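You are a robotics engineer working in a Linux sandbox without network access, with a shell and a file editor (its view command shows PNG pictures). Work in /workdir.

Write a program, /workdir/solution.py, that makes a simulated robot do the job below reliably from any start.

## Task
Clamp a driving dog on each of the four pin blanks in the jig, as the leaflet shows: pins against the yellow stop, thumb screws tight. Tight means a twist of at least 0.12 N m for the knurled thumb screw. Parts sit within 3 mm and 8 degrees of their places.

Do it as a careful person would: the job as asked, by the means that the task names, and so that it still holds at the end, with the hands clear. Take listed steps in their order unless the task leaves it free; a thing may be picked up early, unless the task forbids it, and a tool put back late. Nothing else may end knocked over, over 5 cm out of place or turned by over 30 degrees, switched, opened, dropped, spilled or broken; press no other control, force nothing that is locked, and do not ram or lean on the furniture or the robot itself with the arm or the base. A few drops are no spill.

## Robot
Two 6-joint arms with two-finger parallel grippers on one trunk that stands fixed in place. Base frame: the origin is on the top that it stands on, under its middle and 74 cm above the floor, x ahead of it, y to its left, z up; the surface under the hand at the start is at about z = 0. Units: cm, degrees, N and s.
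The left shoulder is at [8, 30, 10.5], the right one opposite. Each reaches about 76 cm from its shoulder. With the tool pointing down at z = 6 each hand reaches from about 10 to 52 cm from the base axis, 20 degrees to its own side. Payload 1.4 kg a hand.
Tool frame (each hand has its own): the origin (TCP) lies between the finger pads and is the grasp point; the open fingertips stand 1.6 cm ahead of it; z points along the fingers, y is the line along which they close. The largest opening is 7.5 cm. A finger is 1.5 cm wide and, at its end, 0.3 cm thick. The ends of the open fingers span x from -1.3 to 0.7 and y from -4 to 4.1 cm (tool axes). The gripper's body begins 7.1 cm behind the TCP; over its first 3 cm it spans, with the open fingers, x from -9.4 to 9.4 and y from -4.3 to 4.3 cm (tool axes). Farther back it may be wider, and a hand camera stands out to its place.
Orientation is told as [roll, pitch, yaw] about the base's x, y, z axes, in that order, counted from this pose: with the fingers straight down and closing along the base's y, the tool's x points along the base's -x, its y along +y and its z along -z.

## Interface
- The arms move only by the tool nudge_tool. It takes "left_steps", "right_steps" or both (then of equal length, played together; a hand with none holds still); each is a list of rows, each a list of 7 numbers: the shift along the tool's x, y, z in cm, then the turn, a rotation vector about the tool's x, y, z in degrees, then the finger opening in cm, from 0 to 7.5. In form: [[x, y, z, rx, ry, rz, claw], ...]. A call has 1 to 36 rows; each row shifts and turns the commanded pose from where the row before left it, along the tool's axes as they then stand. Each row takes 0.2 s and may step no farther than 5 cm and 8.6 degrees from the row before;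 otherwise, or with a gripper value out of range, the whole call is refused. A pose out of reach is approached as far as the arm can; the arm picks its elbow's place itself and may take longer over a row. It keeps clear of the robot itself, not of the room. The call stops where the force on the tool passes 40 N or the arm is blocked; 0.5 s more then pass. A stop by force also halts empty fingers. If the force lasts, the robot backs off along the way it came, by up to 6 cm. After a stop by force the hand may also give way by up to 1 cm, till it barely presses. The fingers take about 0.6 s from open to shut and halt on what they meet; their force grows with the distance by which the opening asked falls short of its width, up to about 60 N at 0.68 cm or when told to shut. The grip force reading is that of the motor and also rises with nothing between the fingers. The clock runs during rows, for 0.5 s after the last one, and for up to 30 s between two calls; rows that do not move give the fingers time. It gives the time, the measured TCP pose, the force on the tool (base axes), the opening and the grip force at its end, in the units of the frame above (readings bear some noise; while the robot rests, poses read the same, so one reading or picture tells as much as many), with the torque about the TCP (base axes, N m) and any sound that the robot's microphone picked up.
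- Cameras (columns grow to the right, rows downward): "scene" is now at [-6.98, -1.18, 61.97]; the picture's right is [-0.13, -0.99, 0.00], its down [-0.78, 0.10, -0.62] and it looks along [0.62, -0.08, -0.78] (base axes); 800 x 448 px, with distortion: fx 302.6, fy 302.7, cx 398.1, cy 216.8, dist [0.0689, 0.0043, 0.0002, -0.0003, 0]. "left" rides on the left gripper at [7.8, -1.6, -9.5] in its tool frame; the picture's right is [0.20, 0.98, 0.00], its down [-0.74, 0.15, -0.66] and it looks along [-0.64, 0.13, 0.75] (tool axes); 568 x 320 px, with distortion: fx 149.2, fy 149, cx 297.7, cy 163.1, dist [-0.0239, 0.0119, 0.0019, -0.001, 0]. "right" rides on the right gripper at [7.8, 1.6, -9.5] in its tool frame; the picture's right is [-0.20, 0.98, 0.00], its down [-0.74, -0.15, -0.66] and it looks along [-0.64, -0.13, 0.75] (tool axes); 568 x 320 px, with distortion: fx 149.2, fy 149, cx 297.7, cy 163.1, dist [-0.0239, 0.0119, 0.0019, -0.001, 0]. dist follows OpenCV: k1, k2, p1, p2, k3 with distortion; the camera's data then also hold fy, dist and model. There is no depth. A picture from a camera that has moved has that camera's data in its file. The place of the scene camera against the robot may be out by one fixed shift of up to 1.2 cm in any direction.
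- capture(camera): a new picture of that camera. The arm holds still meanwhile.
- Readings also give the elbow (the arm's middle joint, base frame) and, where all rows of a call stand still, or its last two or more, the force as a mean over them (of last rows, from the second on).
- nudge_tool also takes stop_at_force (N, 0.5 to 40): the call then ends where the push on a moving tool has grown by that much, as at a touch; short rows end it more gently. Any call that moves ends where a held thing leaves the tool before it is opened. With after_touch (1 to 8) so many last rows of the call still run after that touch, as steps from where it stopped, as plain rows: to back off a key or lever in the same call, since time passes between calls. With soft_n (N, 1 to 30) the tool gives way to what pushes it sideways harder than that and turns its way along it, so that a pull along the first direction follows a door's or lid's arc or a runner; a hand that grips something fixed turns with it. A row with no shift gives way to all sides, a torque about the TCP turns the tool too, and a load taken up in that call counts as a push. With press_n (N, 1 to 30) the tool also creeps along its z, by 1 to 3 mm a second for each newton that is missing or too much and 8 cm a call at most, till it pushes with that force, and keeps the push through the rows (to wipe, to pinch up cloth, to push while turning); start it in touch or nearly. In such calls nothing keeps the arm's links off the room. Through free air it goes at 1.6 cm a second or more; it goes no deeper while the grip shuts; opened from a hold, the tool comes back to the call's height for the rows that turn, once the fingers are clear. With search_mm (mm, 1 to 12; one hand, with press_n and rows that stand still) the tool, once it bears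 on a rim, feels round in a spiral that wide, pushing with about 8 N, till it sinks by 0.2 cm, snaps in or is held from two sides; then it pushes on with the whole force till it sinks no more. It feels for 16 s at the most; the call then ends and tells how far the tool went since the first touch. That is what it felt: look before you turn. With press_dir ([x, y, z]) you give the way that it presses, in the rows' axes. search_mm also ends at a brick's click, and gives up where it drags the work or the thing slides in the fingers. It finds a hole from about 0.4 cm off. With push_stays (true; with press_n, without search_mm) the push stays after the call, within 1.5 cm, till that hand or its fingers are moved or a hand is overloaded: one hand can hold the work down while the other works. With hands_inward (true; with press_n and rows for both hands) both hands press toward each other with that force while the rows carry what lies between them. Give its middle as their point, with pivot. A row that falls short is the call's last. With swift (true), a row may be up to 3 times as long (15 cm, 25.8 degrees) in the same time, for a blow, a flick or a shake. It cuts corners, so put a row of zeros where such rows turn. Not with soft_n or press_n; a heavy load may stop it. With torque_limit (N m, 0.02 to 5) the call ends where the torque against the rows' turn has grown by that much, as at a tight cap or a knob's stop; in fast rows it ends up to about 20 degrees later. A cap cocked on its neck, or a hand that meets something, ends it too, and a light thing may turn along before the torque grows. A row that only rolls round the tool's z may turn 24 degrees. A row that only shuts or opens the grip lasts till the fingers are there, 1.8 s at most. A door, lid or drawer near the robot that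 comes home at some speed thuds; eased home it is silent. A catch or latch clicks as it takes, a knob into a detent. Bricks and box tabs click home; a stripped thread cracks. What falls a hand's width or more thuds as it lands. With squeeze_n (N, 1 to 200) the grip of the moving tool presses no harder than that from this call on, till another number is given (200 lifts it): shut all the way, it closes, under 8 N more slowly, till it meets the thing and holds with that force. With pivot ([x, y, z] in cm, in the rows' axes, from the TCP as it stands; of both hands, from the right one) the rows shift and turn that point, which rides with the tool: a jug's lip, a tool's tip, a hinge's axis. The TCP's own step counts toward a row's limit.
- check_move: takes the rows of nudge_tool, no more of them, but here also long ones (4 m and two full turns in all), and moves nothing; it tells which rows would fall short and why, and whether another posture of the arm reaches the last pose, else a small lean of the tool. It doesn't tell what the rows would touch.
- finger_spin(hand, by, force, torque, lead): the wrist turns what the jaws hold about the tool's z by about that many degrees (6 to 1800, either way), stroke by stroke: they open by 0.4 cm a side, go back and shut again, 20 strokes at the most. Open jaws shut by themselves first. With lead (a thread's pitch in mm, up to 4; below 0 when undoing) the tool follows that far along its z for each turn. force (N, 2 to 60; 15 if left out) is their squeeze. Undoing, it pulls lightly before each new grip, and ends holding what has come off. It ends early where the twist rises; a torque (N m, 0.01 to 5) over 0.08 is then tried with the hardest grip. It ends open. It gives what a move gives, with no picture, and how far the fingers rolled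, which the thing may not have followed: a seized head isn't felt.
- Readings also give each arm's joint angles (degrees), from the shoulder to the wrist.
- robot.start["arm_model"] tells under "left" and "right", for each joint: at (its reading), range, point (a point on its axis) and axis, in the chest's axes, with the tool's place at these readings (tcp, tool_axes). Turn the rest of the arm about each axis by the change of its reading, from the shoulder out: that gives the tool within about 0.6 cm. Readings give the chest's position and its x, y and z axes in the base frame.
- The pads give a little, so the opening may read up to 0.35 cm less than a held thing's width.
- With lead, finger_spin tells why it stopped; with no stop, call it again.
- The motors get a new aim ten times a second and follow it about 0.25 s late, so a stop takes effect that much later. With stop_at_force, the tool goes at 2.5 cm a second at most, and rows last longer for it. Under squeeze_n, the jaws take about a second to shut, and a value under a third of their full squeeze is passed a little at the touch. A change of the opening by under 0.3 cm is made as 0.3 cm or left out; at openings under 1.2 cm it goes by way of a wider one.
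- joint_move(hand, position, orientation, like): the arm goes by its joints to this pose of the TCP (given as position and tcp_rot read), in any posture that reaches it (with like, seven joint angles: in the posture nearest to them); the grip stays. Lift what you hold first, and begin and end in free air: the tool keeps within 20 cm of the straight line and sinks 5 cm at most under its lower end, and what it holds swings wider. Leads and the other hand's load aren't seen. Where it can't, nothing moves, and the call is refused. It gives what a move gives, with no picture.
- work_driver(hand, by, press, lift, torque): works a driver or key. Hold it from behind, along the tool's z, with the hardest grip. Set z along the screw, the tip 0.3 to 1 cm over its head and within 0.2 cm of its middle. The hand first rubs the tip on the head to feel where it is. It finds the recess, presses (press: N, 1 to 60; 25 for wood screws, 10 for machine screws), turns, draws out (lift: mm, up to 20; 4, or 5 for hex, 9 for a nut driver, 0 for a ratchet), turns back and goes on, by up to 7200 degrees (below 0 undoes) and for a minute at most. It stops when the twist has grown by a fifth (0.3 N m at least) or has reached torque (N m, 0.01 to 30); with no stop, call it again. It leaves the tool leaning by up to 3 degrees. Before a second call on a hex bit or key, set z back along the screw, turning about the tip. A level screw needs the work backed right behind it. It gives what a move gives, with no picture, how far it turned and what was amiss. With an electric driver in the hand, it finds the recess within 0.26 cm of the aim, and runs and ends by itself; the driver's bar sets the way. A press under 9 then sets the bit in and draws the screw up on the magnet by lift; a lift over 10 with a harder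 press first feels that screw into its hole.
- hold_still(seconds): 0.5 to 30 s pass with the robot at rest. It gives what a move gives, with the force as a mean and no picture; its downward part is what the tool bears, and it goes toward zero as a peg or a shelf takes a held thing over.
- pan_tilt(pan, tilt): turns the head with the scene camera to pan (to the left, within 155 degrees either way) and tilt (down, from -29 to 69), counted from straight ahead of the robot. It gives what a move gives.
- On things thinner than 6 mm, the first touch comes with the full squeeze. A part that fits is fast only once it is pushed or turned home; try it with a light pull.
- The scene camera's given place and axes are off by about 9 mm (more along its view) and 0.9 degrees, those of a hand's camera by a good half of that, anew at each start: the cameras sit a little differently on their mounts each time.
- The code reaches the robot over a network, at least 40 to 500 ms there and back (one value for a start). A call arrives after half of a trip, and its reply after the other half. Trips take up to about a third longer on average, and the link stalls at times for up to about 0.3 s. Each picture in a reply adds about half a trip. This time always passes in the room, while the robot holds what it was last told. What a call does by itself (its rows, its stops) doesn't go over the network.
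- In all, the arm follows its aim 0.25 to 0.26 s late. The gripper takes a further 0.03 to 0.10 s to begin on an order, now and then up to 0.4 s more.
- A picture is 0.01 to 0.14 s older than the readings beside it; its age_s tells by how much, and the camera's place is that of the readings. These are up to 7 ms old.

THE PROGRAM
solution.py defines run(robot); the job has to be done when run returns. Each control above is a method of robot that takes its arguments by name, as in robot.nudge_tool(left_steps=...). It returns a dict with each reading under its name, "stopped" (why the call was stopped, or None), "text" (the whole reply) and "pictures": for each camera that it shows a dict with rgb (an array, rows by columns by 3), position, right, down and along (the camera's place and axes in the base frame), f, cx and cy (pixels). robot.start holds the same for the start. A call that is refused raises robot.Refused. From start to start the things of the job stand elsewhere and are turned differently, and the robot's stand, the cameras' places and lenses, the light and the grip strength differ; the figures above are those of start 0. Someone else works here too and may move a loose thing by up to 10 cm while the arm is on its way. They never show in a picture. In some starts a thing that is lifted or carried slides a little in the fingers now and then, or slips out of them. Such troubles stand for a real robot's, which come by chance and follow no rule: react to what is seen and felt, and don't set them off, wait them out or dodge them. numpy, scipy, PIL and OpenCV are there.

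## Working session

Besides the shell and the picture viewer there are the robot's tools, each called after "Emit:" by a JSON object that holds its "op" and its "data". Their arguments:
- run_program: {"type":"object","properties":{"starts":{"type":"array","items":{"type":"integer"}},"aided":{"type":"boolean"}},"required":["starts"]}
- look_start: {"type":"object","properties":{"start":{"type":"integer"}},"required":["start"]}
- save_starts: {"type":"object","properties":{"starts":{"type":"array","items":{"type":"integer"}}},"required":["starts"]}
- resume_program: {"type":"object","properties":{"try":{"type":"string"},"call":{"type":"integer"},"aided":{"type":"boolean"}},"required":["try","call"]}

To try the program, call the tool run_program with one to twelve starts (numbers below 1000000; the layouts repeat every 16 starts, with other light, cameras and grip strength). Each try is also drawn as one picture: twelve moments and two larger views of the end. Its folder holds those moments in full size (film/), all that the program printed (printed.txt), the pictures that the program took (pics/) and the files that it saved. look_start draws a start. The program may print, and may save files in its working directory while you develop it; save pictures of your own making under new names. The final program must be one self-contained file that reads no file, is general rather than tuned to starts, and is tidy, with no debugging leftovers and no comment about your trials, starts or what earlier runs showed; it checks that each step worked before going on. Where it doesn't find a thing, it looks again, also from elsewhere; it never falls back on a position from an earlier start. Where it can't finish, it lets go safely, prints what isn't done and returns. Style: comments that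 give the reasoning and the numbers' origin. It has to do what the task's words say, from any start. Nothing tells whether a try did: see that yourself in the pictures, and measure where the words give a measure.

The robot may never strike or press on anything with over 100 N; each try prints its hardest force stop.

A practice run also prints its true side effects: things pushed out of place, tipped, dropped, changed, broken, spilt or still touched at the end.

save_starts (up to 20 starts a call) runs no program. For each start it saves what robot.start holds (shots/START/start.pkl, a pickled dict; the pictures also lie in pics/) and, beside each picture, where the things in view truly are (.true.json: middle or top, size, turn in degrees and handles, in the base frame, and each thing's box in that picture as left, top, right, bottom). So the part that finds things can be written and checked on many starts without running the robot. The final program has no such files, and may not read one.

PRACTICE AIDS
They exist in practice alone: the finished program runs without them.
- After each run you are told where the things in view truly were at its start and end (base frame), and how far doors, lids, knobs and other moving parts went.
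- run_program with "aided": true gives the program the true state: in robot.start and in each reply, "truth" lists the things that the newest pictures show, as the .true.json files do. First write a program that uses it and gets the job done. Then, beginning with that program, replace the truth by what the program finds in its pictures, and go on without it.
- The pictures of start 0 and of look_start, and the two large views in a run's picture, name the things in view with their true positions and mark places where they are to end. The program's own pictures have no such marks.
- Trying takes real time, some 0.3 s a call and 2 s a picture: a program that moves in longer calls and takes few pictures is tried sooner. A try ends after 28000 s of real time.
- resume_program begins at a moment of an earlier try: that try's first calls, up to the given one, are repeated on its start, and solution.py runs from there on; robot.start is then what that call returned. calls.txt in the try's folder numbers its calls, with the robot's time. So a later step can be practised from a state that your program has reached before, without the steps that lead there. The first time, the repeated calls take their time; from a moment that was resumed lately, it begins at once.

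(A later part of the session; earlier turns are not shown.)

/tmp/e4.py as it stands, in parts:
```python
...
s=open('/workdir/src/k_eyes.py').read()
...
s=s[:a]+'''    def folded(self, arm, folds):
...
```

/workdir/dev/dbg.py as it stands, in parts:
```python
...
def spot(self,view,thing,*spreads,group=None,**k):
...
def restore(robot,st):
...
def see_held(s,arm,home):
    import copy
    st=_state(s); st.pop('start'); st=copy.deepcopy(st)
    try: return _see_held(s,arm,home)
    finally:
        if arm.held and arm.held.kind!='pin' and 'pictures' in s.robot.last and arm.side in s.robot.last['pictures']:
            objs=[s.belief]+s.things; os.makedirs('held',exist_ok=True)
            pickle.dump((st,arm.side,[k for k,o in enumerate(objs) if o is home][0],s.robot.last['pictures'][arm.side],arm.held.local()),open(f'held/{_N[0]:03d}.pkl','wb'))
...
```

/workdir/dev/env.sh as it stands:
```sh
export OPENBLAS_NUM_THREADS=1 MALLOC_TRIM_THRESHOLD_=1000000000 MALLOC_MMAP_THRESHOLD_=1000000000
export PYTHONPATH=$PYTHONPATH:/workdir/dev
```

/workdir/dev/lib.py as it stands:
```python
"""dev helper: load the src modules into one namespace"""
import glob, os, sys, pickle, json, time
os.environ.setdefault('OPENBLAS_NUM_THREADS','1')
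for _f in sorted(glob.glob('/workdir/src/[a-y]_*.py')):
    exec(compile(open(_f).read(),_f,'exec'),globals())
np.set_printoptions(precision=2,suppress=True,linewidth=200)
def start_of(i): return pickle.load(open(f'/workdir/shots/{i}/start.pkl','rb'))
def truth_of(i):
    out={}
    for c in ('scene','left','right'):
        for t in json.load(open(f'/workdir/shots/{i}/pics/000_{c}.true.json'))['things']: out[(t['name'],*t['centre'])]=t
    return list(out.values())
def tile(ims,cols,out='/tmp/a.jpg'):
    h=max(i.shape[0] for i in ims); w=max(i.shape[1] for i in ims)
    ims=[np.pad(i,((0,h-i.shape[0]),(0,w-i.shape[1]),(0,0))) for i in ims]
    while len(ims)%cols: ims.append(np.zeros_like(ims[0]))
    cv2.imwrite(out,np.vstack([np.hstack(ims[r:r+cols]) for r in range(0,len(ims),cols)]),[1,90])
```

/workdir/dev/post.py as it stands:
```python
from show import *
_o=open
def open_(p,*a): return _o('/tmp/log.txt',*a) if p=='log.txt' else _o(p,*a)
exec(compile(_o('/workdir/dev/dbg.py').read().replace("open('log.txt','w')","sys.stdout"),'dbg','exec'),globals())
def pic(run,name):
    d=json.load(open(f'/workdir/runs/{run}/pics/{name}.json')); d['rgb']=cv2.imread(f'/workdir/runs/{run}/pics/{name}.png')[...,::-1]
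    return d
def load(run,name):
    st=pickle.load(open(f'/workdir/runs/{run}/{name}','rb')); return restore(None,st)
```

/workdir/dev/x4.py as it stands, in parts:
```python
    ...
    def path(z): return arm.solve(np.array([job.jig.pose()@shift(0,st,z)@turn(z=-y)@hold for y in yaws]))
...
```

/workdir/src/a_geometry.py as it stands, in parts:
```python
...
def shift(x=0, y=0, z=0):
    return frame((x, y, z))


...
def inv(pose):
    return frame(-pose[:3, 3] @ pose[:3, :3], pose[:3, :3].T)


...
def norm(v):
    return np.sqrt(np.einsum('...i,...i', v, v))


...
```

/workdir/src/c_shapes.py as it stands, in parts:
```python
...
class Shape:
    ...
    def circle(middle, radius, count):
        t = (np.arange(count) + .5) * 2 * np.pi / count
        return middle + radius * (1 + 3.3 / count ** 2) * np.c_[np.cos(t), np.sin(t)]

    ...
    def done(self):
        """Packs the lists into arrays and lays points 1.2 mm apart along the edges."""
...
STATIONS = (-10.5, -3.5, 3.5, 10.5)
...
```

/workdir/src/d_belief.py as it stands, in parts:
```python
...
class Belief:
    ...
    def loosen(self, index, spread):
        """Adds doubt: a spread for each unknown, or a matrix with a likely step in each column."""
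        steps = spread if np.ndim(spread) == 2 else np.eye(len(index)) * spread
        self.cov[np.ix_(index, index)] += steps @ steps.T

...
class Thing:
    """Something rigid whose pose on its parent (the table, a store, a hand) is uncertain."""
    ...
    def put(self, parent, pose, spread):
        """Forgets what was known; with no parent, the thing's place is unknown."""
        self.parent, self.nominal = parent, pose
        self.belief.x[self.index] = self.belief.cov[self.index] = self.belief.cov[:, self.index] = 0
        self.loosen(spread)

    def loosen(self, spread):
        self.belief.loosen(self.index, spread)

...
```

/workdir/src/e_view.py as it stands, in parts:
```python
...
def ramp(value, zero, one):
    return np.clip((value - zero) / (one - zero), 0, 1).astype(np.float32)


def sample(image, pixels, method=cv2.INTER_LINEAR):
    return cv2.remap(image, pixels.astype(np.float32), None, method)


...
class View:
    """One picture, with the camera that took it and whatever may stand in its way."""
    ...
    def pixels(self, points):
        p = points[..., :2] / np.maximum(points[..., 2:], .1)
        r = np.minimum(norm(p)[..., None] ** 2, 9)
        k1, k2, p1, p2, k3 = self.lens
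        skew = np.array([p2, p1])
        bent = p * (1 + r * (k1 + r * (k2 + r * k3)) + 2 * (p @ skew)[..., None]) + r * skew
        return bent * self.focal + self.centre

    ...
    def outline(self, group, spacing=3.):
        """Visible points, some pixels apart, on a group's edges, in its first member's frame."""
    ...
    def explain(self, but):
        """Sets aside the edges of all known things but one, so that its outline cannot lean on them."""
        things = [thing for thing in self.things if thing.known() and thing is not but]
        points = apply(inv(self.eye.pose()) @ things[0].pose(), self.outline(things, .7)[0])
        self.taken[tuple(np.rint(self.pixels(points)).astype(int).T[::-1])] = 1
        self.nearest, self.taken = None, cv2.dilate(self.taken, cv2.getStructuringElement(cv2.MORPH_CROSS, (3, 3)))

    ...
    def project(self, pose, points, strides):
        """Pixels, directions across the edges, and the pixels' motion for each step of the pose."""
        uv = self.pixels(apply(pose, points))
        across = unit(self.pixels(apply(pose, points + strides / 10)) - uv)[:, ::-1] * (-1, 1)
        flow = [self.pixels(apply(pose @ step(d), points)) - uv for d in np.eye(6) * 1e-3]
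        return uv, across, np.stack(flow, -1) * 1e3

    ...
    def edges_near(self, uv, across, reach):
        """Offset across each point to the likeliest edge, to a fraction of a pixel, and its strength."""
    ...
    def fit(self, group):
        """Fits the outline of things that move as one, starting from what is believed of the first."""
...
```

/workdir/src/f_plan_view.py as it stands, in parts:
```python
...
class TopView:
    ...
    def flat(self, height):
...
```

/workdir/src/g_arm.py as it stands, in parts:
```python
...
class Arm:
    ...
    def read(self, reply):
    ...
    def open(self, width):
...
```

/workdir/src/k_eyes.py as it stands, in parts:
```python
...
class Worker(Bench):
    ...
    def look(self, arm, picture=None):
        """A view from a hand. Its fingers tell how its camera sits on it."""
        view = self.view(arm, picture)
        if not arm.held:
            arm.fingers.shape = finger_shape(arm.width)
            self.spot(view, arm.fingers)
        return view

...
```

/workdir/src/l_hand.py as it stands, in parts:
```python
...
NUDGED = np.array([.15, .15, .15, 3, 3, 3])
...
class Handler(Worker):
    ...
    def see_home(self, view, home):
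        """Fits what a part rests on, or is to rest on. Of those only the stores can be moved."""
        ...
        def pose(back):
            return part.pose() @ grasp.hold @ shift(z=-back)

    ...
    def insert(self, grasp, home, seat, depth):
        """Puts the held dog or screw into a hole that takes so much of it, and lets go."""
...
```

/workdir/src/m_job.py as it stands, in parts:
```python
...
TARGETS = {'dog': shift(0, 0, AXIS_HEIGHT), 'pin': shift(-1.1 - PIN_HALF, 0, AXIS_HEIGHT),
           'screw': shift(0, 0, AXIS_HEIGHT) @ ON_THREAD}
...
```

View /tmp/a.jpg

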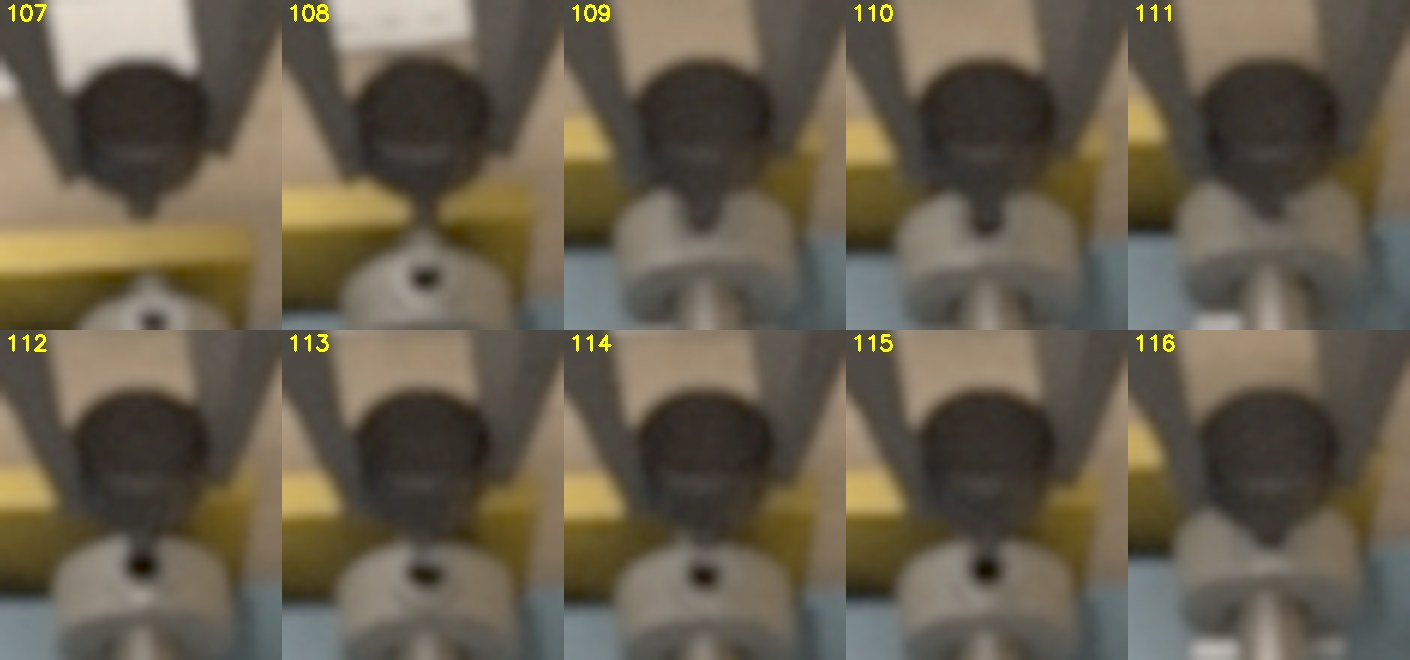

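```bash
cd /workdir/dev; . ./env.sh; cat show.py | head -30; cat > heldlib.py <<'E'
"""offline bench for held parts: case(run, view) -> job, arm, home, picture"""
import sys,glob,re,copy,io; sys.path.insert(0,'/workdir/dev')
import post; from post import *
post.log=lambda *a:None
_starts={}
def case(f):
    run=f.split('/')[-3]
    if run not in _starts: _starts[run]=pickle.load(open(f'/workdir/runs/{run}/dog0.pkl','rb'))['start']
    st,side,home,pic,loc=pickle.load(open(f,'rb')); st['start']=_starts[run]
    class R:
        def capture(s,camera): return {'pictures':{camera:pic}}
        last={}
    job=restore(R(),st); arm=job.arms[side=='right']
    return job,arm,([job.belief]+job.things)[home],pic,loc
def bright(pic):
    im=pic['rgb'][...,::-1].astype(float); return np.clip(255*(im/np.percentile(im,70)*.55)**.6,0,255).astype(np.uint8)
def tile(view,pic,part,pose=None,s=6,w=48,h=56,text='',strength=True):
    M=inv(view.eye.pose())@part.pose() if pose is None else pose
    P,S=view.outline([part]); c=view.pixels(M[:3,3]).astype(int); x0,y0=c[0]-w//2,c[1]-h//2
    im=cv2.resize(bright(pic)[y0:y0+h,x0:x0+w],None,fx=s,fy=s,interpolation=cv2.INTER_CUBIC)
    if len(P):
        uv,across,_=view.project(M,P,S); off,stg=view.edges_near(uv,across,1.5)
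        for u,o,g,a in zip(uv,off,stg,across):
            col=(0,255,0) if g>.4 and abs(o)<.7 else (0,255,255) if g>.15 and abs(o)<.7 else (0,0,255)
            cv2.circle(im,tuple(np.rint(((u-(x0,y0)+.5)*s-.5)*16).astype(int)),24,col,-1,cv2.LINE_AA,4)
    im=np.ascontiguousarray(im[::-1,::-1]); cv2.putText(im,text,(3,16),0,.5,(0,255,255),1); return im
def sheet(ims,n=5):
    ims=ims+[np.zeros_like(ims[0])]*(-len(ims)%n)
    cv2.imwrite('/tmp/a.jpg',np.vstack([np.hstack(ims[k:k+n]) for k in range(0,len(ims),n)]),[1,88])
E
cat > /tmp/t.py <<'E'
from heldlib import *
job,arm,home,pic,loc=case('/workdir/runs/031_start205/held/107.pkl')
view=job.look(arm); job.see_home(view,home); view.explain(but=arm.held); part=arm.held; n0=part.nominal.copy(); ims=[]
for d in (0,.2,.35,.5,.7):
    part.nominal=n0@shift(z=-d); f=view.fit([part]); ims.append(tile(view,pic,part,text=f'{d} q{f.quality:.2f} n{f.count}'))
job,arm,home,pic,loc=case('/workdir/runs/031_start205/held/108.pkl')
view=job.look(arm); job.see_home(view,home); view.explain(but=arm.held); part=arm.held; n0=part.nominal.copy()
for d in (0,.2,.35,.5,.7):
    part.nominal=n0@shift(z=-d); f=view.fit([part]); ims.append(tile(view,pic,part,text=f'{d} q{f.quality:.2f} n{f.count}'))
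sheet(ims)
# grain and sharpness
for r in sorted(glob.glob('/workdir/runs/031_*/held')):
    st,side,home,pic,loc=pickle.load(open(sorted(glob.glob(r+'/*'))[0],'rb')); im=pic['rgb'].astype(np.float32); k=130/np.percentile(im.mean(2),70); im*=k
    g=im.mean(2); soft=cv2.GaussianBlur(g,(0,0),1.5); gx=cv2.Sobel(soft,-1,1,0); gy=cv2.Sobel(soft,-1,0,1); flat=np.hypot(gx,gy)<6
    d=norm(im[:,1:]-im[:,:-1]); fl=flat[:,1:]
    print(r.split('/')[-2],side,'gain',round(k,2),[(lo,np.median(d[fl&(soft[:,1:]>lo)&(soft[:,1:]<hi)]).round(1)) for lo,hi in((0,40),(40,80),(80,140),(140,300))],'p99 slope',np.percentile(d,99).round())
E
python /tmp/t.py 2>&1 | sed 's/np.float32//g' | tail -14
```

```text
from lib import *
def draw(view,items,s=2,crop=None,flip=None):
    """items: (group, fit-or-None, colour)"""
    im=cv2.resize(np.clip(view.image[...,::-1]*1.15,0,255).astype(np.uint8),None,fx=s,fy=s,interpolation=cv2.INTER_CUBIC)
    for g,f,col in items:
        P,S=view.outline(g,max(1.,4/s))
        M=f.pose if f is not None and f.count else inv(view.eye.pose())@g[0].pose()
        for u in view.pixels(apply(M,P)):
            cv2.circle(im,tuple(np.rint(((u+.5)*s-.5)*16).astype(int)),12,col,-1,cv2.LINE_AA,4)
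    if crop: x,y,w,h=[int(v) for v in crop]; im=im[max(0,y*s):(y+h)*s,max(0,x*s):(x+w)*s]
    return im[::-1,::-1].copy() if (view.size[1]==320 if flip is None else flip) else im
class Fake:
    def __init__(s,st): s.start=st
STARTS=sorted(int(d) for d in os.listdir('/workdir/shots'))
031_start201 right gain 0.88 [(0, (2.8)), (40, (2.6)), (80, (2.9)), (140, (2.5))] p99 slope 99.0
031_start202 right gain 1.13 [(0, (3.7)), (40, (3.7)), (80, (3.9)), (140, (3.7))] p99 slope 87.0
031_start203 right gain 1.27 [(0, (3.8)), (40, (3.8)), (80, (3.8)), (140, (3.8))] p99 slope 89.0
031_start204 right gain 1.26 [(0, (1.8)), (40, (1.8)), (80, (1.8)), (140, (1.8))] p99 slope 60.0
031_start205 right gain 1.13 [(0, (1.6)), (40, (1.6)), (80, (1.6)), (140, (1.6))] p99 slope 50.0
031_start209 right gain 1.28 [(0, (1.8)), (40, (1.8)), (80, (1.8)), (140, (1.8))] p99 slope 60.0
031_start210 right gain 1.12 [(0, (1.9)), (40, (2.5)), (80, (2.7)), (140, (1.9))] p99 slope 82.0
031_start211 right gain 1.12 [(0, (1.6)), (40, (1.6)), (80, (1.6)), (140, (1.6))] p99 slope 65.0
031_start212 right gain 0.94 [(0, (1.3)), (40, (1.3)), (80, (1.6)), (140, (1.3))] p99 slope 98.0
031_start213 right gain 0.92 [(0, (2.8)), (40, (2.8)), (80, (2.8)), (140, (2.8))] p99 slope 69.0
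031_start214 right gain 0.9 [(0, (1.3)), (40, (1.3)), (80, (1.3)), (140, (1.3))] p99 slope 57.0
031_start215 right gain 1.05 [(0, (1.8)), (40, (1.8)), (80, (2.3)), (140, (1.8))] p99 slope 80.0
```

View /tmp/a.jpg

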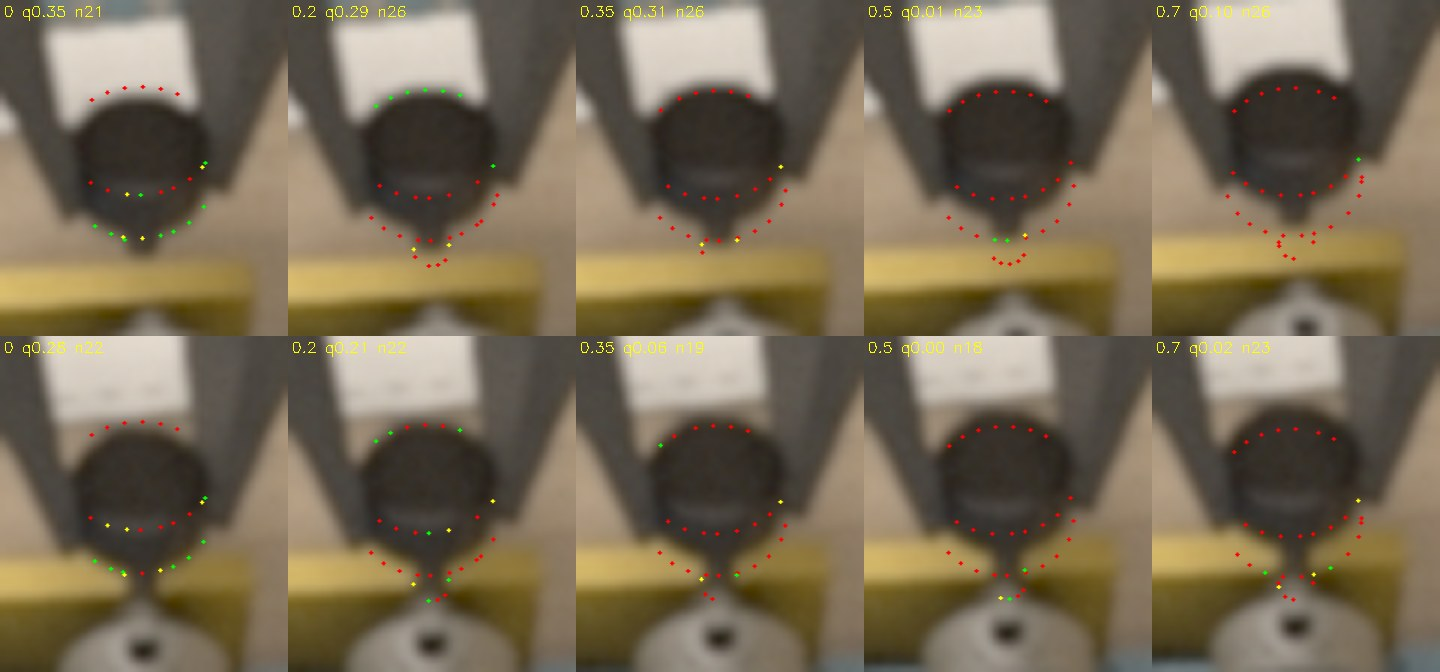

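```bash
cd /workdir/dev; . ./env.sh; cat > /tmp/t.py <<'E'
from heldlib import *
ims=[]
for r in sorted(glob.glob('/workdir/runs/031_*/held')):
    rows=[]; last=-9
    for f in sorted(glob.glob(r+'/*')):
        v=int(f[-7:-4]); first=v>last+1; last=v
        if not first: continue
        job,arm,home,pic,loc=case(f); part=arm.held
        if part.kind!='screw': continue
        view=job.look(arm); job.see_home(view,home)
        P,S=view.outline([part],1.5); M=inv(view.eye.pose())@part.pose(); uv,across,_=view.project(M,P,S)
        c=view.pixels(M[:3,3]); out=np.sign(((uv-c)*across).sum(1)); off,st=view.edges_near(uv,across,3); off*=out
        top=(P[:,2]>.49)&(uv[:,1]>c[1]+3); low=(abs(P[:,2]+.5)<.02)&(norm(P[:,:2])>1)
        rows.append((np.median(off[top&(st>.4)]).round(1),np.median(off[low&(st>.4)]).round(1)))
        if len(rows)==1: ims.append(tile(view,pic,part,s=5,text=r.split('/')[-2][-3:]+' '+str(v)))
    print(r.split('/')[-2],np.array(rows).tolist())
sheet(ims,6)
E
python /tmp/t.py 2>&1 | grep -v Warn | tail -14
```

```text
  return _methods._mean(a, axis=axis, dtype=dtype,
  ret = ret.dtype.type(ret / rcount)
031_start201 [[0.0, -0.3], [-0.1, -0.3], [0.1, -0.1], [0.3, -0.4]]
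031_start202 [[-0.2, -0.4], [0.1, -0.2], [-0.0, -0.2], [-1.6, 0.9]]
031_start203 [[-0.3, -0.3], [-0.4, -0.1], [-1.7, 1.1], [0.2, -0.3]]
031_start204 [[-0.4, -0.6], [-0.2, -0.8], [-0.3, -0.7]]
031_start205 [[-1.2, -0.3]]
031_start209 [[-1.0, -0.2], [-1.7, -0.2], [0.5, 0.2], [-1.2, -0.2], [nan, 0.8], [-1.0, -0.0], [-0.7, -0.3], [-0.3, -0.6]]
031_start210 [[0.4, -0.6], [0.4, -0.6], [0.7, -0.5], [0.8, -0.4]]
031_start211 []
031_start212 [[-0.7, 0.0], [0.1, -0.5], [-0.1, -0.2], [0.2, -0.4]]
031_start213 [[-0.1, -0.6], [-0.4, -0.3], [0.5, -0.8], [-0.3, -0.2]]
031_start214 [[-0.5, 0.1], [0.2, -1.0], [-0.9, 0.5], [-0.7, 0.0]]
031_start215 [[-0.1, -0.4], [-0.2, -0.2], [-0.2, -0.1], [-0.3, -0.0]]
```

View /tmp/a.jpg

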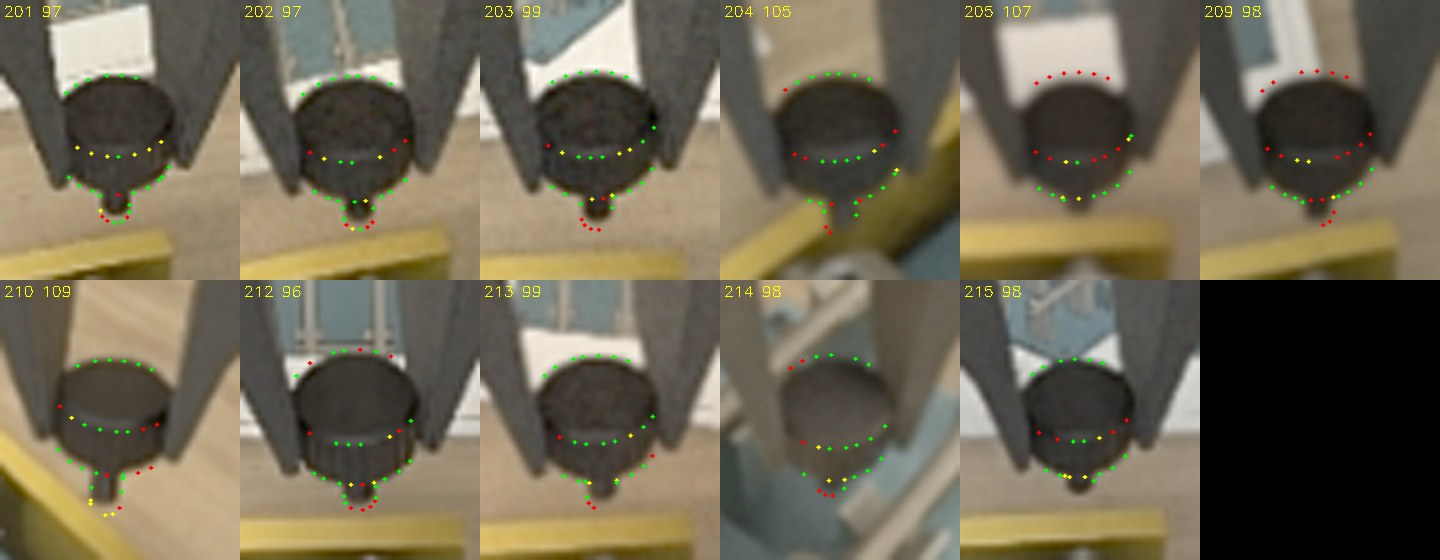

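```bash
cd /workdir/dev; . ./env.sh; cat > /tmp/t.py <<'E'
from heldlib import *
G=[1]
def edges_near(self, uv, across, reach):
    offsets = np.arange(-np.ceil(reach) - 1, np.ceil(reach) + 1.1, .5)
    comb, along = uv[:, None] + offsets[:, None] * across[:, None], across[:, None, ::-1] * (1, -1)
    before, on, after = (sample(self.image, comb + k * along, cv2.INTER_CUBIC) for k in (-1, 0, 1))
    profile = (before + on + after) / 3
    light = np.maximum(profile, 0) ** G[0]
    slope = norm(light[:, 2:] - light[:, :-2])
    left, mid, right = slope[:, :-2], slope[:, 1:-1], slope[:, 2:]
    peak = (mid >= left) & (mid > right)
    offset = offsets[2:-2] + peak * .25 * (right - left) / np.maximum(2 * mid - left - right, 1e-6)
    mid = norm(profile[:, 3:-1] - profile[:, 1:-3])
    askew = norm(after - before)[:, 2:-2] / 2
    strength = peak * mid ** 2 / (mid ** 2 + 3 * askew ** 2 + 100)
    pick = np.arange(len(uv)), np.argmax(strength * np.exp(-(offset / reach) ** 2), 1)
    return offset[pick], strength[pick]
View.edges_near=edges_near
for r in sorted(glob.glob('/workdir/runs/031_*/held')):
    R={}; last=-9
    for f in sorted(glob.glob(r+'/*')):
        v=int(f[-7:-4]); first=v>last+1; last=v
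        if not first: continue
        for g in (1,1.6,2.2,2.8):
            G[0]=g
            job,arm,home,pic,loc=case(f); part=arm.held
            view=job.look(arm); jq=view.fit([job.jig]).quality; job.see_home(view,home)
            if part.kind!='screw':
                R.setdefault(g,[]).append((np.nan,jq,job.spot(view,part,NUDGED).quality if job.spot(view,part,NUDGED) else np.nan)); continue
            P,S=view.outline([part],1.5); M=inv(view.eye.pose())@part.pose(); uv,across,_=view.project(M,P,S)
            c=view.pixels(M[:3,3]); out=np.sign(((uv-c)*across).sum(1)); off,st=view.edges_near(uv,across,3); off*=out
            top=(P[:,2]>.49)&(uv[:,1]>c[1]+3); low=(abs(P[:,2]+.5)<.02)&(norm(P[:,:2])>1)
            R.setdefault(g,[]).append((np.median(off[top&(st>.4)])+np.median(off[low&(st>.4)]),jq,np.nan))
    print(r.split('/')[-2][-3:],*[np.nanmedian(R[g],0) for g in R])
E
python -W ignore /tmp/t.py 2>&1 | tail -14
```

```text
201 [-0.21  0.86  0.78] [0.12 0.85 0.75] [0.31 0.81 0.73] [0.46 0.78 0.73]
202 [-0.36  0.81  0.77] [0.01 0.79 0.77] [0.25 0.78 0.77] [0.43 0.74 0.77]
203 [-0.49  0.82  0.79] [-0.08  0.8   0.76] [0.15 0.77 0.73] [0.33 0.72 0.7 ]
204 [-0.98  0.72  0.67] [-0.3   0.72  0.68] [0.13 0.69 0.66] [0.48 0.65 0.61]
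205 [-1.45  0.71  0.6 ] [-0.73  0.72  0.65] [-0.2   0.69  0.6 ] [0.25 0.63 0.56]
209 [-1.05  0.74  0.7 ] [-0.63  0.72  0.62] [-0.16  0.7   0.63] [0.14 0.67 0.52]
210 [0.02 0.81 0.81] [0.36 0.8  0.8 ] [0.65 0.79 0.78] [0.86 0.76 0.76]
211 [ nan 0.72 0.52] [ nan 0.71  nan] [ nan 0.69  nan] [ nan 0.66  nan]
212 [-0.35  0.86  0.76] [-0.04  0.84  0.74] [0.19 0.82 0.73] [0.35 0.79 0.72]
213 [-0.58  0.81  0.7 ] [-0.11  0.8   0.7 ] [0.18 0.77 0.63] [0.4  0.75 0.65]
214 [-0.54  0.77  0.58] [-0.07  0.77  0.62] [0.31 0.72 0.63] [0.45 0.66 0.61]
215 [-0.37  0.83  0.81] [0.01 0.82 0.78] [0.24 0.79 0.76] [0.41 0.76 0.71]
```

```bash
cd /workdir/dev; . ./env.sh; cat > /tmp/var.py <<'E'
G=dict(g=1,a=100,b=0,wide=0)
def edges_near(self, uv, across, reach):
    offsets = np.arange(-np.ceil(reach) - 1, np.ceil(reach) + 1.1, .5)
    comb, along = uv[:, None] + offsets[:, None] * across[:, None], across[:, None, ::-1] * (1, -1)
    before, on, after = (sample(self.image, comb + k * along, cv2.INTER_CUBIC) for k in (-1, 0, 1))
    profile = (before + on + after) / 3
    light = np.maximum(profile, 0) ** G['g']
    slope = norm(light[:, 2:] - light[:, :-2])
    left, mid, right = slope[:, :-2], slope[:, 1:-1], slope[:, 2:]
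    peak = (mid >= left) & (mid > right)
    offset = offsets[2:-2] + peak * .25 * (right - left) / np.maximum(2 * mid - left - right, 1e-6)
    mid = norm(profile[:, 3:-1] - profile[:, 1:-3])
    askew = norm(after - before)[:, 2:-2] / 2
    strength = peak * mid ** 2 / (mid ** 2 + 3 * askew ** 2 + G['a'] + G['b']*(profile[:,2:-2].mean(2)/130)**2)
    pick = np.arange(len(uv)), np.argmax(strength * np.exp(-(offset / reach) ** 2), 1)
    return offset[pick], strength[pick]
View.edges_near=edges_near
E
cat > /tmp/t.py <<'E'
from heldlib import *
exec(open('/tmp/var.py').read())
V=[dict(g=1,a=100,b=0),dict(g=2.2,a=100,b=0),dict(g=2.2,a=30,b=70),dict(g=2.2,a=15,b=85),dict(g=1.8,a=30,b=70),dict(g=2.2,a=40,b=0)]
R={}
for f in sorted(glob.glob('/workdir/runs/031_*/held/*'))[::6]:
    for vi,v in enumerate(V):
        G.update(v)
        job,arm,home,pic,loc=case(f); view=job.look(arm); job.see_home(view,home)
        R.setdefault(('jig',vi),[]).append(view.fit([job.jig]).quality)
        for kind in ('dog','screw'):
            if kind=='screw' and len(job.done['pin'])<4: continue
            for y in STATIONS:
                if y==job.errand[1]: continue
                there=y in job.fitted[kind]
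                t=job.fitted[kind][y] if there else Thing(job.belief,kind,job.jig,shift(y=y)@TARGETS[kind],[.04,.04,.05,.5,.5,.5])
                fit=view.fit([t])
                if fit.count>=20:
                    R.setdefault((kind+str(there),vi),[]).append(fit.quality)
                    if not there: t.loosen(NUDGED); R.setdefault((kind+'nudged',vi),[]).append(view.fit([t]).quality)
for vi,v in enumerate(V):
    print(v)
    for k in ('jig','dogTrue','dogFalse','dognudged','screwTrue','screwFalse','screwnudged'):
        x=R[k,vi]; print('   ',k,len(x),np.percentile(x,[0,5,25,50] if 'True' in k or k=='jig' else [50,75,95,100]),end='')
        if k in('dognudged','screwnudged'): print()
E
time python -W ignore /tmp/t.py 2>&1 | tail -24
```

```text
{'g': 1, 'a': 100, 'b': 0}
    jig 83 [0.68 0.71 0.76 0.8 ]    dogTrue 126 [0.39 0.47 0.63 0.73]    dogFalse 21 [0.31 0.49 0.56 0.57]    dognudged 21 [0.57 0.61 0.62 0.65]
    screwTrue 45 [0.44 0.49 0.66 0.83]    screwFalse 67 [0.15 0.19 0.27 0.29]    screwnudged 67 [0.23 0.27 0.35 0.47]
{'g': 2.2, 'a': 100, 'b': 0}
    jig 83 [0.64 0.67 0.72 0.76]    dogTrue 127 [0.38 0.48 0.61 0.7 ]    dogFalse 21 [0.32 0.45 0.54 0.56]    dognudged 21 [0.56 0.59 0.61 0.69]
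    screwTrue 45 [0.35 0.46 0.66 0.8 ]    screwFalse 67 [0.14 0.2  0.26 0.27]    screwnudged 67 [0.23 0.26 0.37 0.5 ]
{'g': 2.2, 'a': 30, 'b': 70}
    jig 83 [0.67 0.68 0.74 0.78]    dogTrue 127 [0.4  0.49 0.62 0.73]    dogFalse 21 [0.33 0.46 0.56 0.56]    dognudged 21 [0.56 0.59 0.62 0.69]
    screwTrue 45 [0.35 0.46 0.67 0.8 ]    screwFalse 67 [0.16 0.22 0.27 0.31]    screwnudged 67 [0.24 0.29 0.39 0.49]
{'g': 2.2, 'a': 15, 'b': 85}
    jig 83 [0.68 0.69 0.74 0.78]    dogTrue 127 [0.4  0.51 0.63 0.73]    dogFalse 21 [0.34 0.45 0.55 0.56]    dognudged 21 [0.57 0.58 0.62 0.68]
    screwTrue 45 [0.35 0.47 0.67 0.81]    screwFalse 67 [0.16 0.23 0.29 0.31]    screwnudged 67 [0.25 0.29 0.38 0.5 ]
{'g': 1.8, 'a': 30, 'b': 70}
    jig 83 [0.69 0.71 0.76 0.8 ]    dogTrue 126 [0.43 0.53 0.64 0.75]    dogFalse 21 [0.34 0.44 0.56 0.57]    dognudged 21 [0.57 0.61 0.63 0.7 ]
    screwTrue 45 [0.48 0.51 0.7  0.82]    screwFalse 67 [0.16 0.22 0.27 0.28]    screwnudged 67 [0.24 0.29 0.35 0.48]
{'g': 2.2, 'a': 40, 'b': 0}
    jig 83 [0.66 0.69 0.74 0.78]    dogTrue 127 [0.41 0.5  0.64 0.73]    dogFalse 21 [0.38 0.49 0.57 0.58]    dognudged 21 [0.59 0.61 0.66 0.72]
    screwTrue 45 [0.35 0.48 0.67 0.8 ]    screwFalse 67 [0.19 0.26 0.32 0.36]    screwnudged 67 [0.27 0.32 0.41 0.48]
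real	4m36.847s
user	4m36.906s
sys	0m1.499s
```

```bash
cd /workdir/dev; . ./env.sh; ls ../runs/031_start204/trouble* ../runs/031_start214/trouble* | head -3; ls ../runs/031_start204/pics | grep png | sed -n '165,167p'; ls ../runs/031_start214/pics | grep png | sed -n '107,109p'; cat > /tmp/t.py <<'E'
from heldlib import *
exec(open('/tmp/var.py').read())
V=[dict(g=1,a=100,b=0),dict(g=2,a=30,b=70),dict(g=2,a=15,b=85),dict(g=2,a=8,b=92)]
ims=[]
for run,n in (('031_start204',166),('031_start214',108)):
    tr=sorted(glob.glob(f'/workdir/runs/{run}/trouble*'),key=lambda s:int(s.split('trouble')[1][:-4]))[0]
    name=sorted(glob.glob(f'/workdir/runs/{run}/pics/*.png'))[n-1].split('/')[-1][:-4]; p=pic(run,name)
    for v in V:
        G.update(v); job=load(run,tr.split('/')[-1]); arm=job.arms[1]
        view=job.look(arm,p); job.see_home(view,job.jig); y=min(job.fitted['screw'].keys()-job.done['screw']); s=job.fitted['screw'][y]
        f=view.fit([s]); ims.append(tile(view,p,s,text=f'{v["a"]} q{f.quality:.2f}',s=5))
G.update(V[1]); k=0
for f in sorted(glob.glob('/workdir/runs/031_*/held/0[0-3]*'))[::6]:
    job,arm,home,p,loc=case(f); view=job.look(arm); job.see_home(view,home)
    for y in STATIONS:
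        if y==job.errand[1] or y in job.fitted['dog'] or k>=4: continue
        t=Thing(job.belief,'dog',job.jig,shift(y=y)@TARGETS['dog'],[.04,.04,.05,.5,.5,.5]); fit=view.fit([t])
        if fit.count>=20 and fit.quality>.45:
            try: im=tile(view,p,t,text=f'false q{fit.quality:.2f} n{fit.count}',s=5); assert im.shape==ims[0].shape; ims.append(im); k+=1
            except Exception: pass
sheet(ims,4)
E
python -W ignore /tmp/t.py 2>&1 | tail -24
```

```text
../runs/031_start204/trouble544.pkl
../runs/031_start204/trouble564.pkl
../runs/031_start204/trouble569.pkl
596_right.png
598_right.png
603_left.png
354_right.png
356_right.png
361_right.png
```

View /tmp/a.jpg

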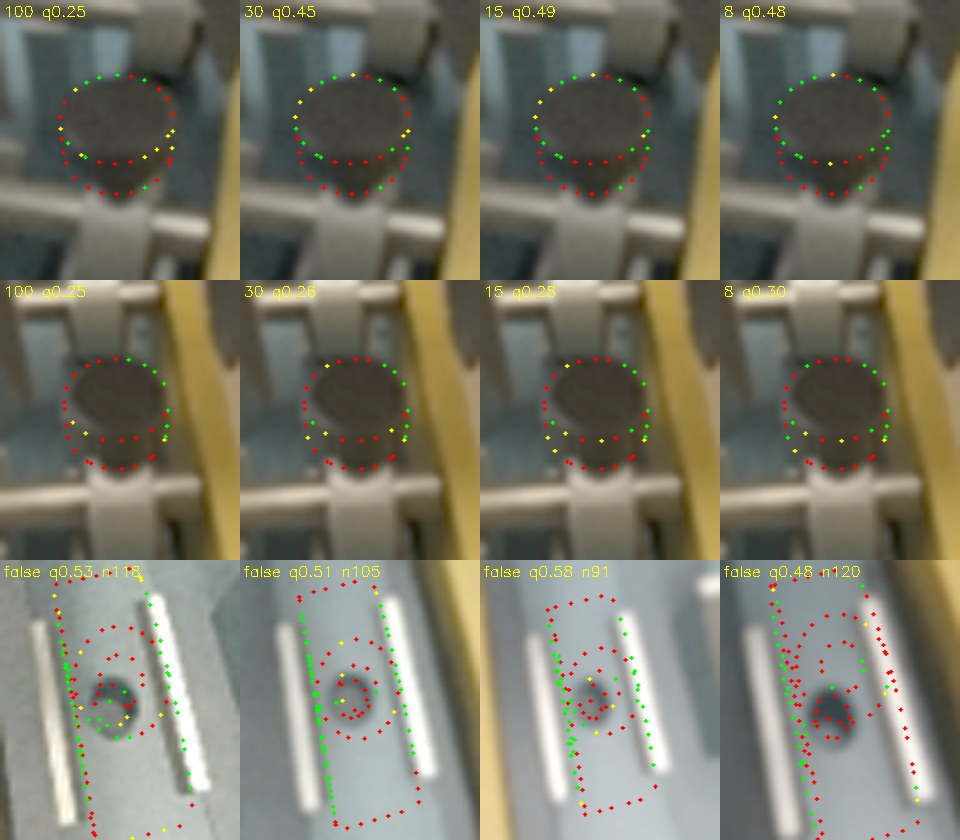

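```bash
cd /workdir; . dev/env.sh; f(){ grep -v "^SAVED\|fingers q=\(1\|0.[789]\)\|n=0 \|resync" | sed 's/\[ */[/g; s/  */ /g; s/in jig/@/; s/ lead.*//; s/short \[[^]]*\]//' | cut -c1-140; }; at=$(grep -n '^RECOVER' runs/031_start211/log.txt | head -1 | cut -d: -f1); head -n $at runs/031_start211/log.txt | f | tail -n 22; grep "FOUND\|HUNT" runs/031_start211/log.txt; echo; grep "RECOVER\|FOUND\|HUNT\|PLAN screw\|STOPOVER\|ENTER\|PUTBACK\|SETDOWN" runs/031_start209/log.txt | tail -n +5 | cut -c1-110 | head -40;  grep "FOUND\|HUNT" runs/031_start205/log.txt | head -8
```

```text
 jig q=0.73 n=859 s=0.6 moved [0.01 -0. 0. -0. 0.02 -0. ] z 0.02
 dog NOT SEEN q=0.24 n=34 s=0.0
 trim left 0.014
 move right n=5  q [16.5 -6.9 120.4 73. 85. -75.1] tw 0.02 w 1.33
-- view 11 right call 21 [26.64 -26.82 8.46]
 jig q=0.78 n=846 s=0.2 moved [-0.08 -0.05 -0.02 -0.11 0.19 -0.06] z 0.02
 dog q=0.34 n=35 s=5.3 moved [-0. 0.4 1.11 -2.76 0.01 -0.02] @ [0.3 10.91 8.87] [57.11 0.01 -4.69]
 ENTER depth -0.28
 move right n=7  q [16.9 -14.4 122.8 71.1 85.9 -74.6] tw 0.07 w 1.33
-- view 12 right call 23 [26.47 -26.87 9.95]
 jig q=0.78 n=897 s=6.2 moved [0.01 0.08 -0.01 0.01 0.07 0.19] z 0.02
 dog NOT SEEN q=0.16 n=42 s=0.0
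 move right n=1  q [17. -14.4 122.8 71.1 85.2 -74.6] tw 0.01 w 1.33
 move right n=1  q [16.9 -14.4 122.8 71.1 85.1 -74.6] tw 0.02 w 1.33
 trim left 0.028
-- view 13 right call 26 [26.41 -26.76 9.92]
 jig q=0.77 n=894 s=2.6 moved [-0.01 0.02 -0.01 0.04 0.05 -0. ] z 0.02
 dog q=0.37 n=38 s=3.6 moved [-0. 0.44 0.68 10.23 0.05 0.05] @ [0. 10.95 9.9 ] [57.27 0.01 1.86]
 move right n=1  q [17. -14.4 122.8 71.2 87.9 -74.6] tw 0.02 w 1.33
STOPPED stopped in row 3 (right hand): the held thing left the tool; the commanded pose is now the measured one
 TEXT stopped in row 3 (right hand): the held thing left the tool; the commanded pose is now the measured one
RECOVER right arm: stopped in row 3 (right hand): the held thing left the tool; the commanded pose is now the measured one ['fit_next', 'fit
HUNT dog [ 26.63 -26.81  10.07]
FOUND dog [ 24.47 -30.06   2.57] tilt 71.0

PLAN screw 1 -> -10.5 right w=2.18 hold [-0.22  0.08  0.98] z [ 0.12 -0.05 -0.99]
   ENTER depth 0.54
RECOVER the screw is not seen where it should be ['fit_next', 'fit_next', 'place']
HUNT screw [ 35.76 -26.52   9.09]
FOUND screw [ 45.36 -24.42   0.5 ] tilt 180.0
STOPOVER right w 0.6 z [ 0.11  0.6  -0.79] -> [ 15.9  -10.08   1.09] [0. 1. 0.]
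PLAN screw 1 -> 10.5 left w=2.18 hold [0.   0.64 0.78] z [ 0.02 -0.71 -0.71]
   ENTER depth -0.14
   ENTER depth -0.10
   ENTER depth 0.44
   ENTER depth 1.11
PLAN screw 3 -> -10.5 right w=2.18 hold [-0.22  0.08  0.98] z [ 0.12 -0.05 -0.99]
   ENTER depth 0.46
RECOVER the screw is not seen where it should be ['fit_next', 'fit_next', 'place']
HUNT screw [ 35.79 -26.48   9.11]
FOUND screw [ 45.24 -29.42   0.51] tilt 179.0
STOPOVER right w 0.6 z [ 0.53  0.48 -0.7 ] -> [ 15.81 -11.98   1.3 ] [ 0.   -0.95 -0.31]
RECOVER there is no room to put the screw down ['fit_next', 'fit_next', 'fetch', 'errand_for', 'turn_over', 'l
PUTBACK
SETDOWN
HUNT screw [ 44.89 -29.24   1.16]
FOUND screw [ 44.58 -29.44   0.51] tilt 179.0
STOPOVER right w 0.6 z [ 0.54  0.48 -0.7 ] -> [ 16.77 -13.5    1.3 ] [ 0.   -0.95 -0.31]
RECOVER there is no room to put the screw down ['fit_next', 'fit_next', 'fetch', 'errand_for', 'turn_over', 'l
PUTBACK
SETDOWN
HUNT screw [ 44.54 -29.22   1.13]
FOUND screw [ 44.34 -29.4    0.5 ] tilt 180.0
STOPOVER right w 0.6 z [ 0.57  0.55 -0.6 ] -> [ 16.92 -10.4    1.3 ] [ 0.   -0.95 -0.31]
PLAN screw 3 -> -10.5 right w=2.18 hold [0.14 0.8  0.95] z [-0.08  0.72 -0.69]
RECOVER the screw is not seen where it should be ['fit_next', 'fit_next', 'fetch', 'take', 'reach']
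HUNT screw [ 16.93 -10.17   1.03]
FOUND screw [ 16.98 -10.23   1.09] tilt 90.0
PLAN screw 3 -> -10.5 right w=2.18 hold [0.16 0.92 0.84] z [-0.04  0.62 -0.78]
   ENTER depth 0.78
PLAN screw 0 -> -3.5 right w=2.18 hold [-0.2   0.11  0.98] z [ 0.11 -0.07 -0.99]
   ENTER depth 0.55
PLAN screw 2 -> 3.5 right w=2.18 hold [-0.36  0.21  1.18] z [ 0.22 -0.13 -0.97]
   ENTER depth 0.82
HUNT screw [ 35.9  -28.75   9.03]
FOUND screw [ 41.54 -28.77   1.09] tilt 90.0
HUNT screw [ 41.62 -28.77   1.24]
FOUND screw [ 41.6  -28.73   1.09] tilt 90.0
```

```bash
cd /workdir/dev; . ./env.sh; grep "   dog \|grip\|PLAN" ../runs/031_start211/log.txt | head -10 | sed 's/\[ */[/g; s/  */ /g; s/in jig/@/' | cut -c1-130; cat > /tmp/t.py <<'E'
from heldlib import *
ims=[]
for f in sorted(glob.glob('/workdir/runs/031_start211/held/*'))[:7]+sorted(glob.glob('/workdir/runs/031_start203/held/*'))[:1]:
    job,arm,home,p,loc=case(f); view=job.look(arm); job.see_home(view,home); part=arm.held
    part.put(arm,loc,0)
    ims.append(tile(view,p,part,text=f[-7:-4],s=4,w=80,h=100))
sheet(ims,4)
E
python -W ignore /tmp/t.py 2>&1 | tail -24
```

```text
PLAN dog 3 -> 10.5 right w=1.38 hold [-0. -0.35 1.16] z [0.04 -0.12 -0.99]
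 dog block q=0.80 n=346 s=3.1 moved [1.65 -1.1 -0.07 0.26 -1.68 2.08] z 0.0
 dog q=0.75 n=52 s=0.1 moved [0. 0.01 -0. -0.19 -0.03 0.18] z 5.0
 dog block q=0.80 n=347 s=0.8 moved [-0.02 0. -0.02 -0.04 -0.04 -0.07] z 0.0
 dog q=0.78 n=69 s=1.0 moved [0.03 0.01 -0. 0.02 -0.47 -1.01] z 5.0
 dog block q=0.73 n=383 s=0.8 moved [-0.02 0.03 -0.02 0.05 -0. -0.03] z 0.0
 dog q=0.63 n=72 s=0.4 moved [-0.01 0. -0.01 -0.02 0.01 0.43] z 5.0
 grip 1.39
 dog q=0.49 n=40 s=2.6 moved [-0.01 0.07 -0.57 2.22 0.01 -0.05] @ [-0.68 10.95 13.98] [57.3 -0.35 0.5 ]
 dog q=0.36 n=45 s=0.2 moved [-0. 0.01 0.01 0.21 0.03 -0.01] @ [-0.13 10.53 10.25] [57.3 0.23 -0.54]
```

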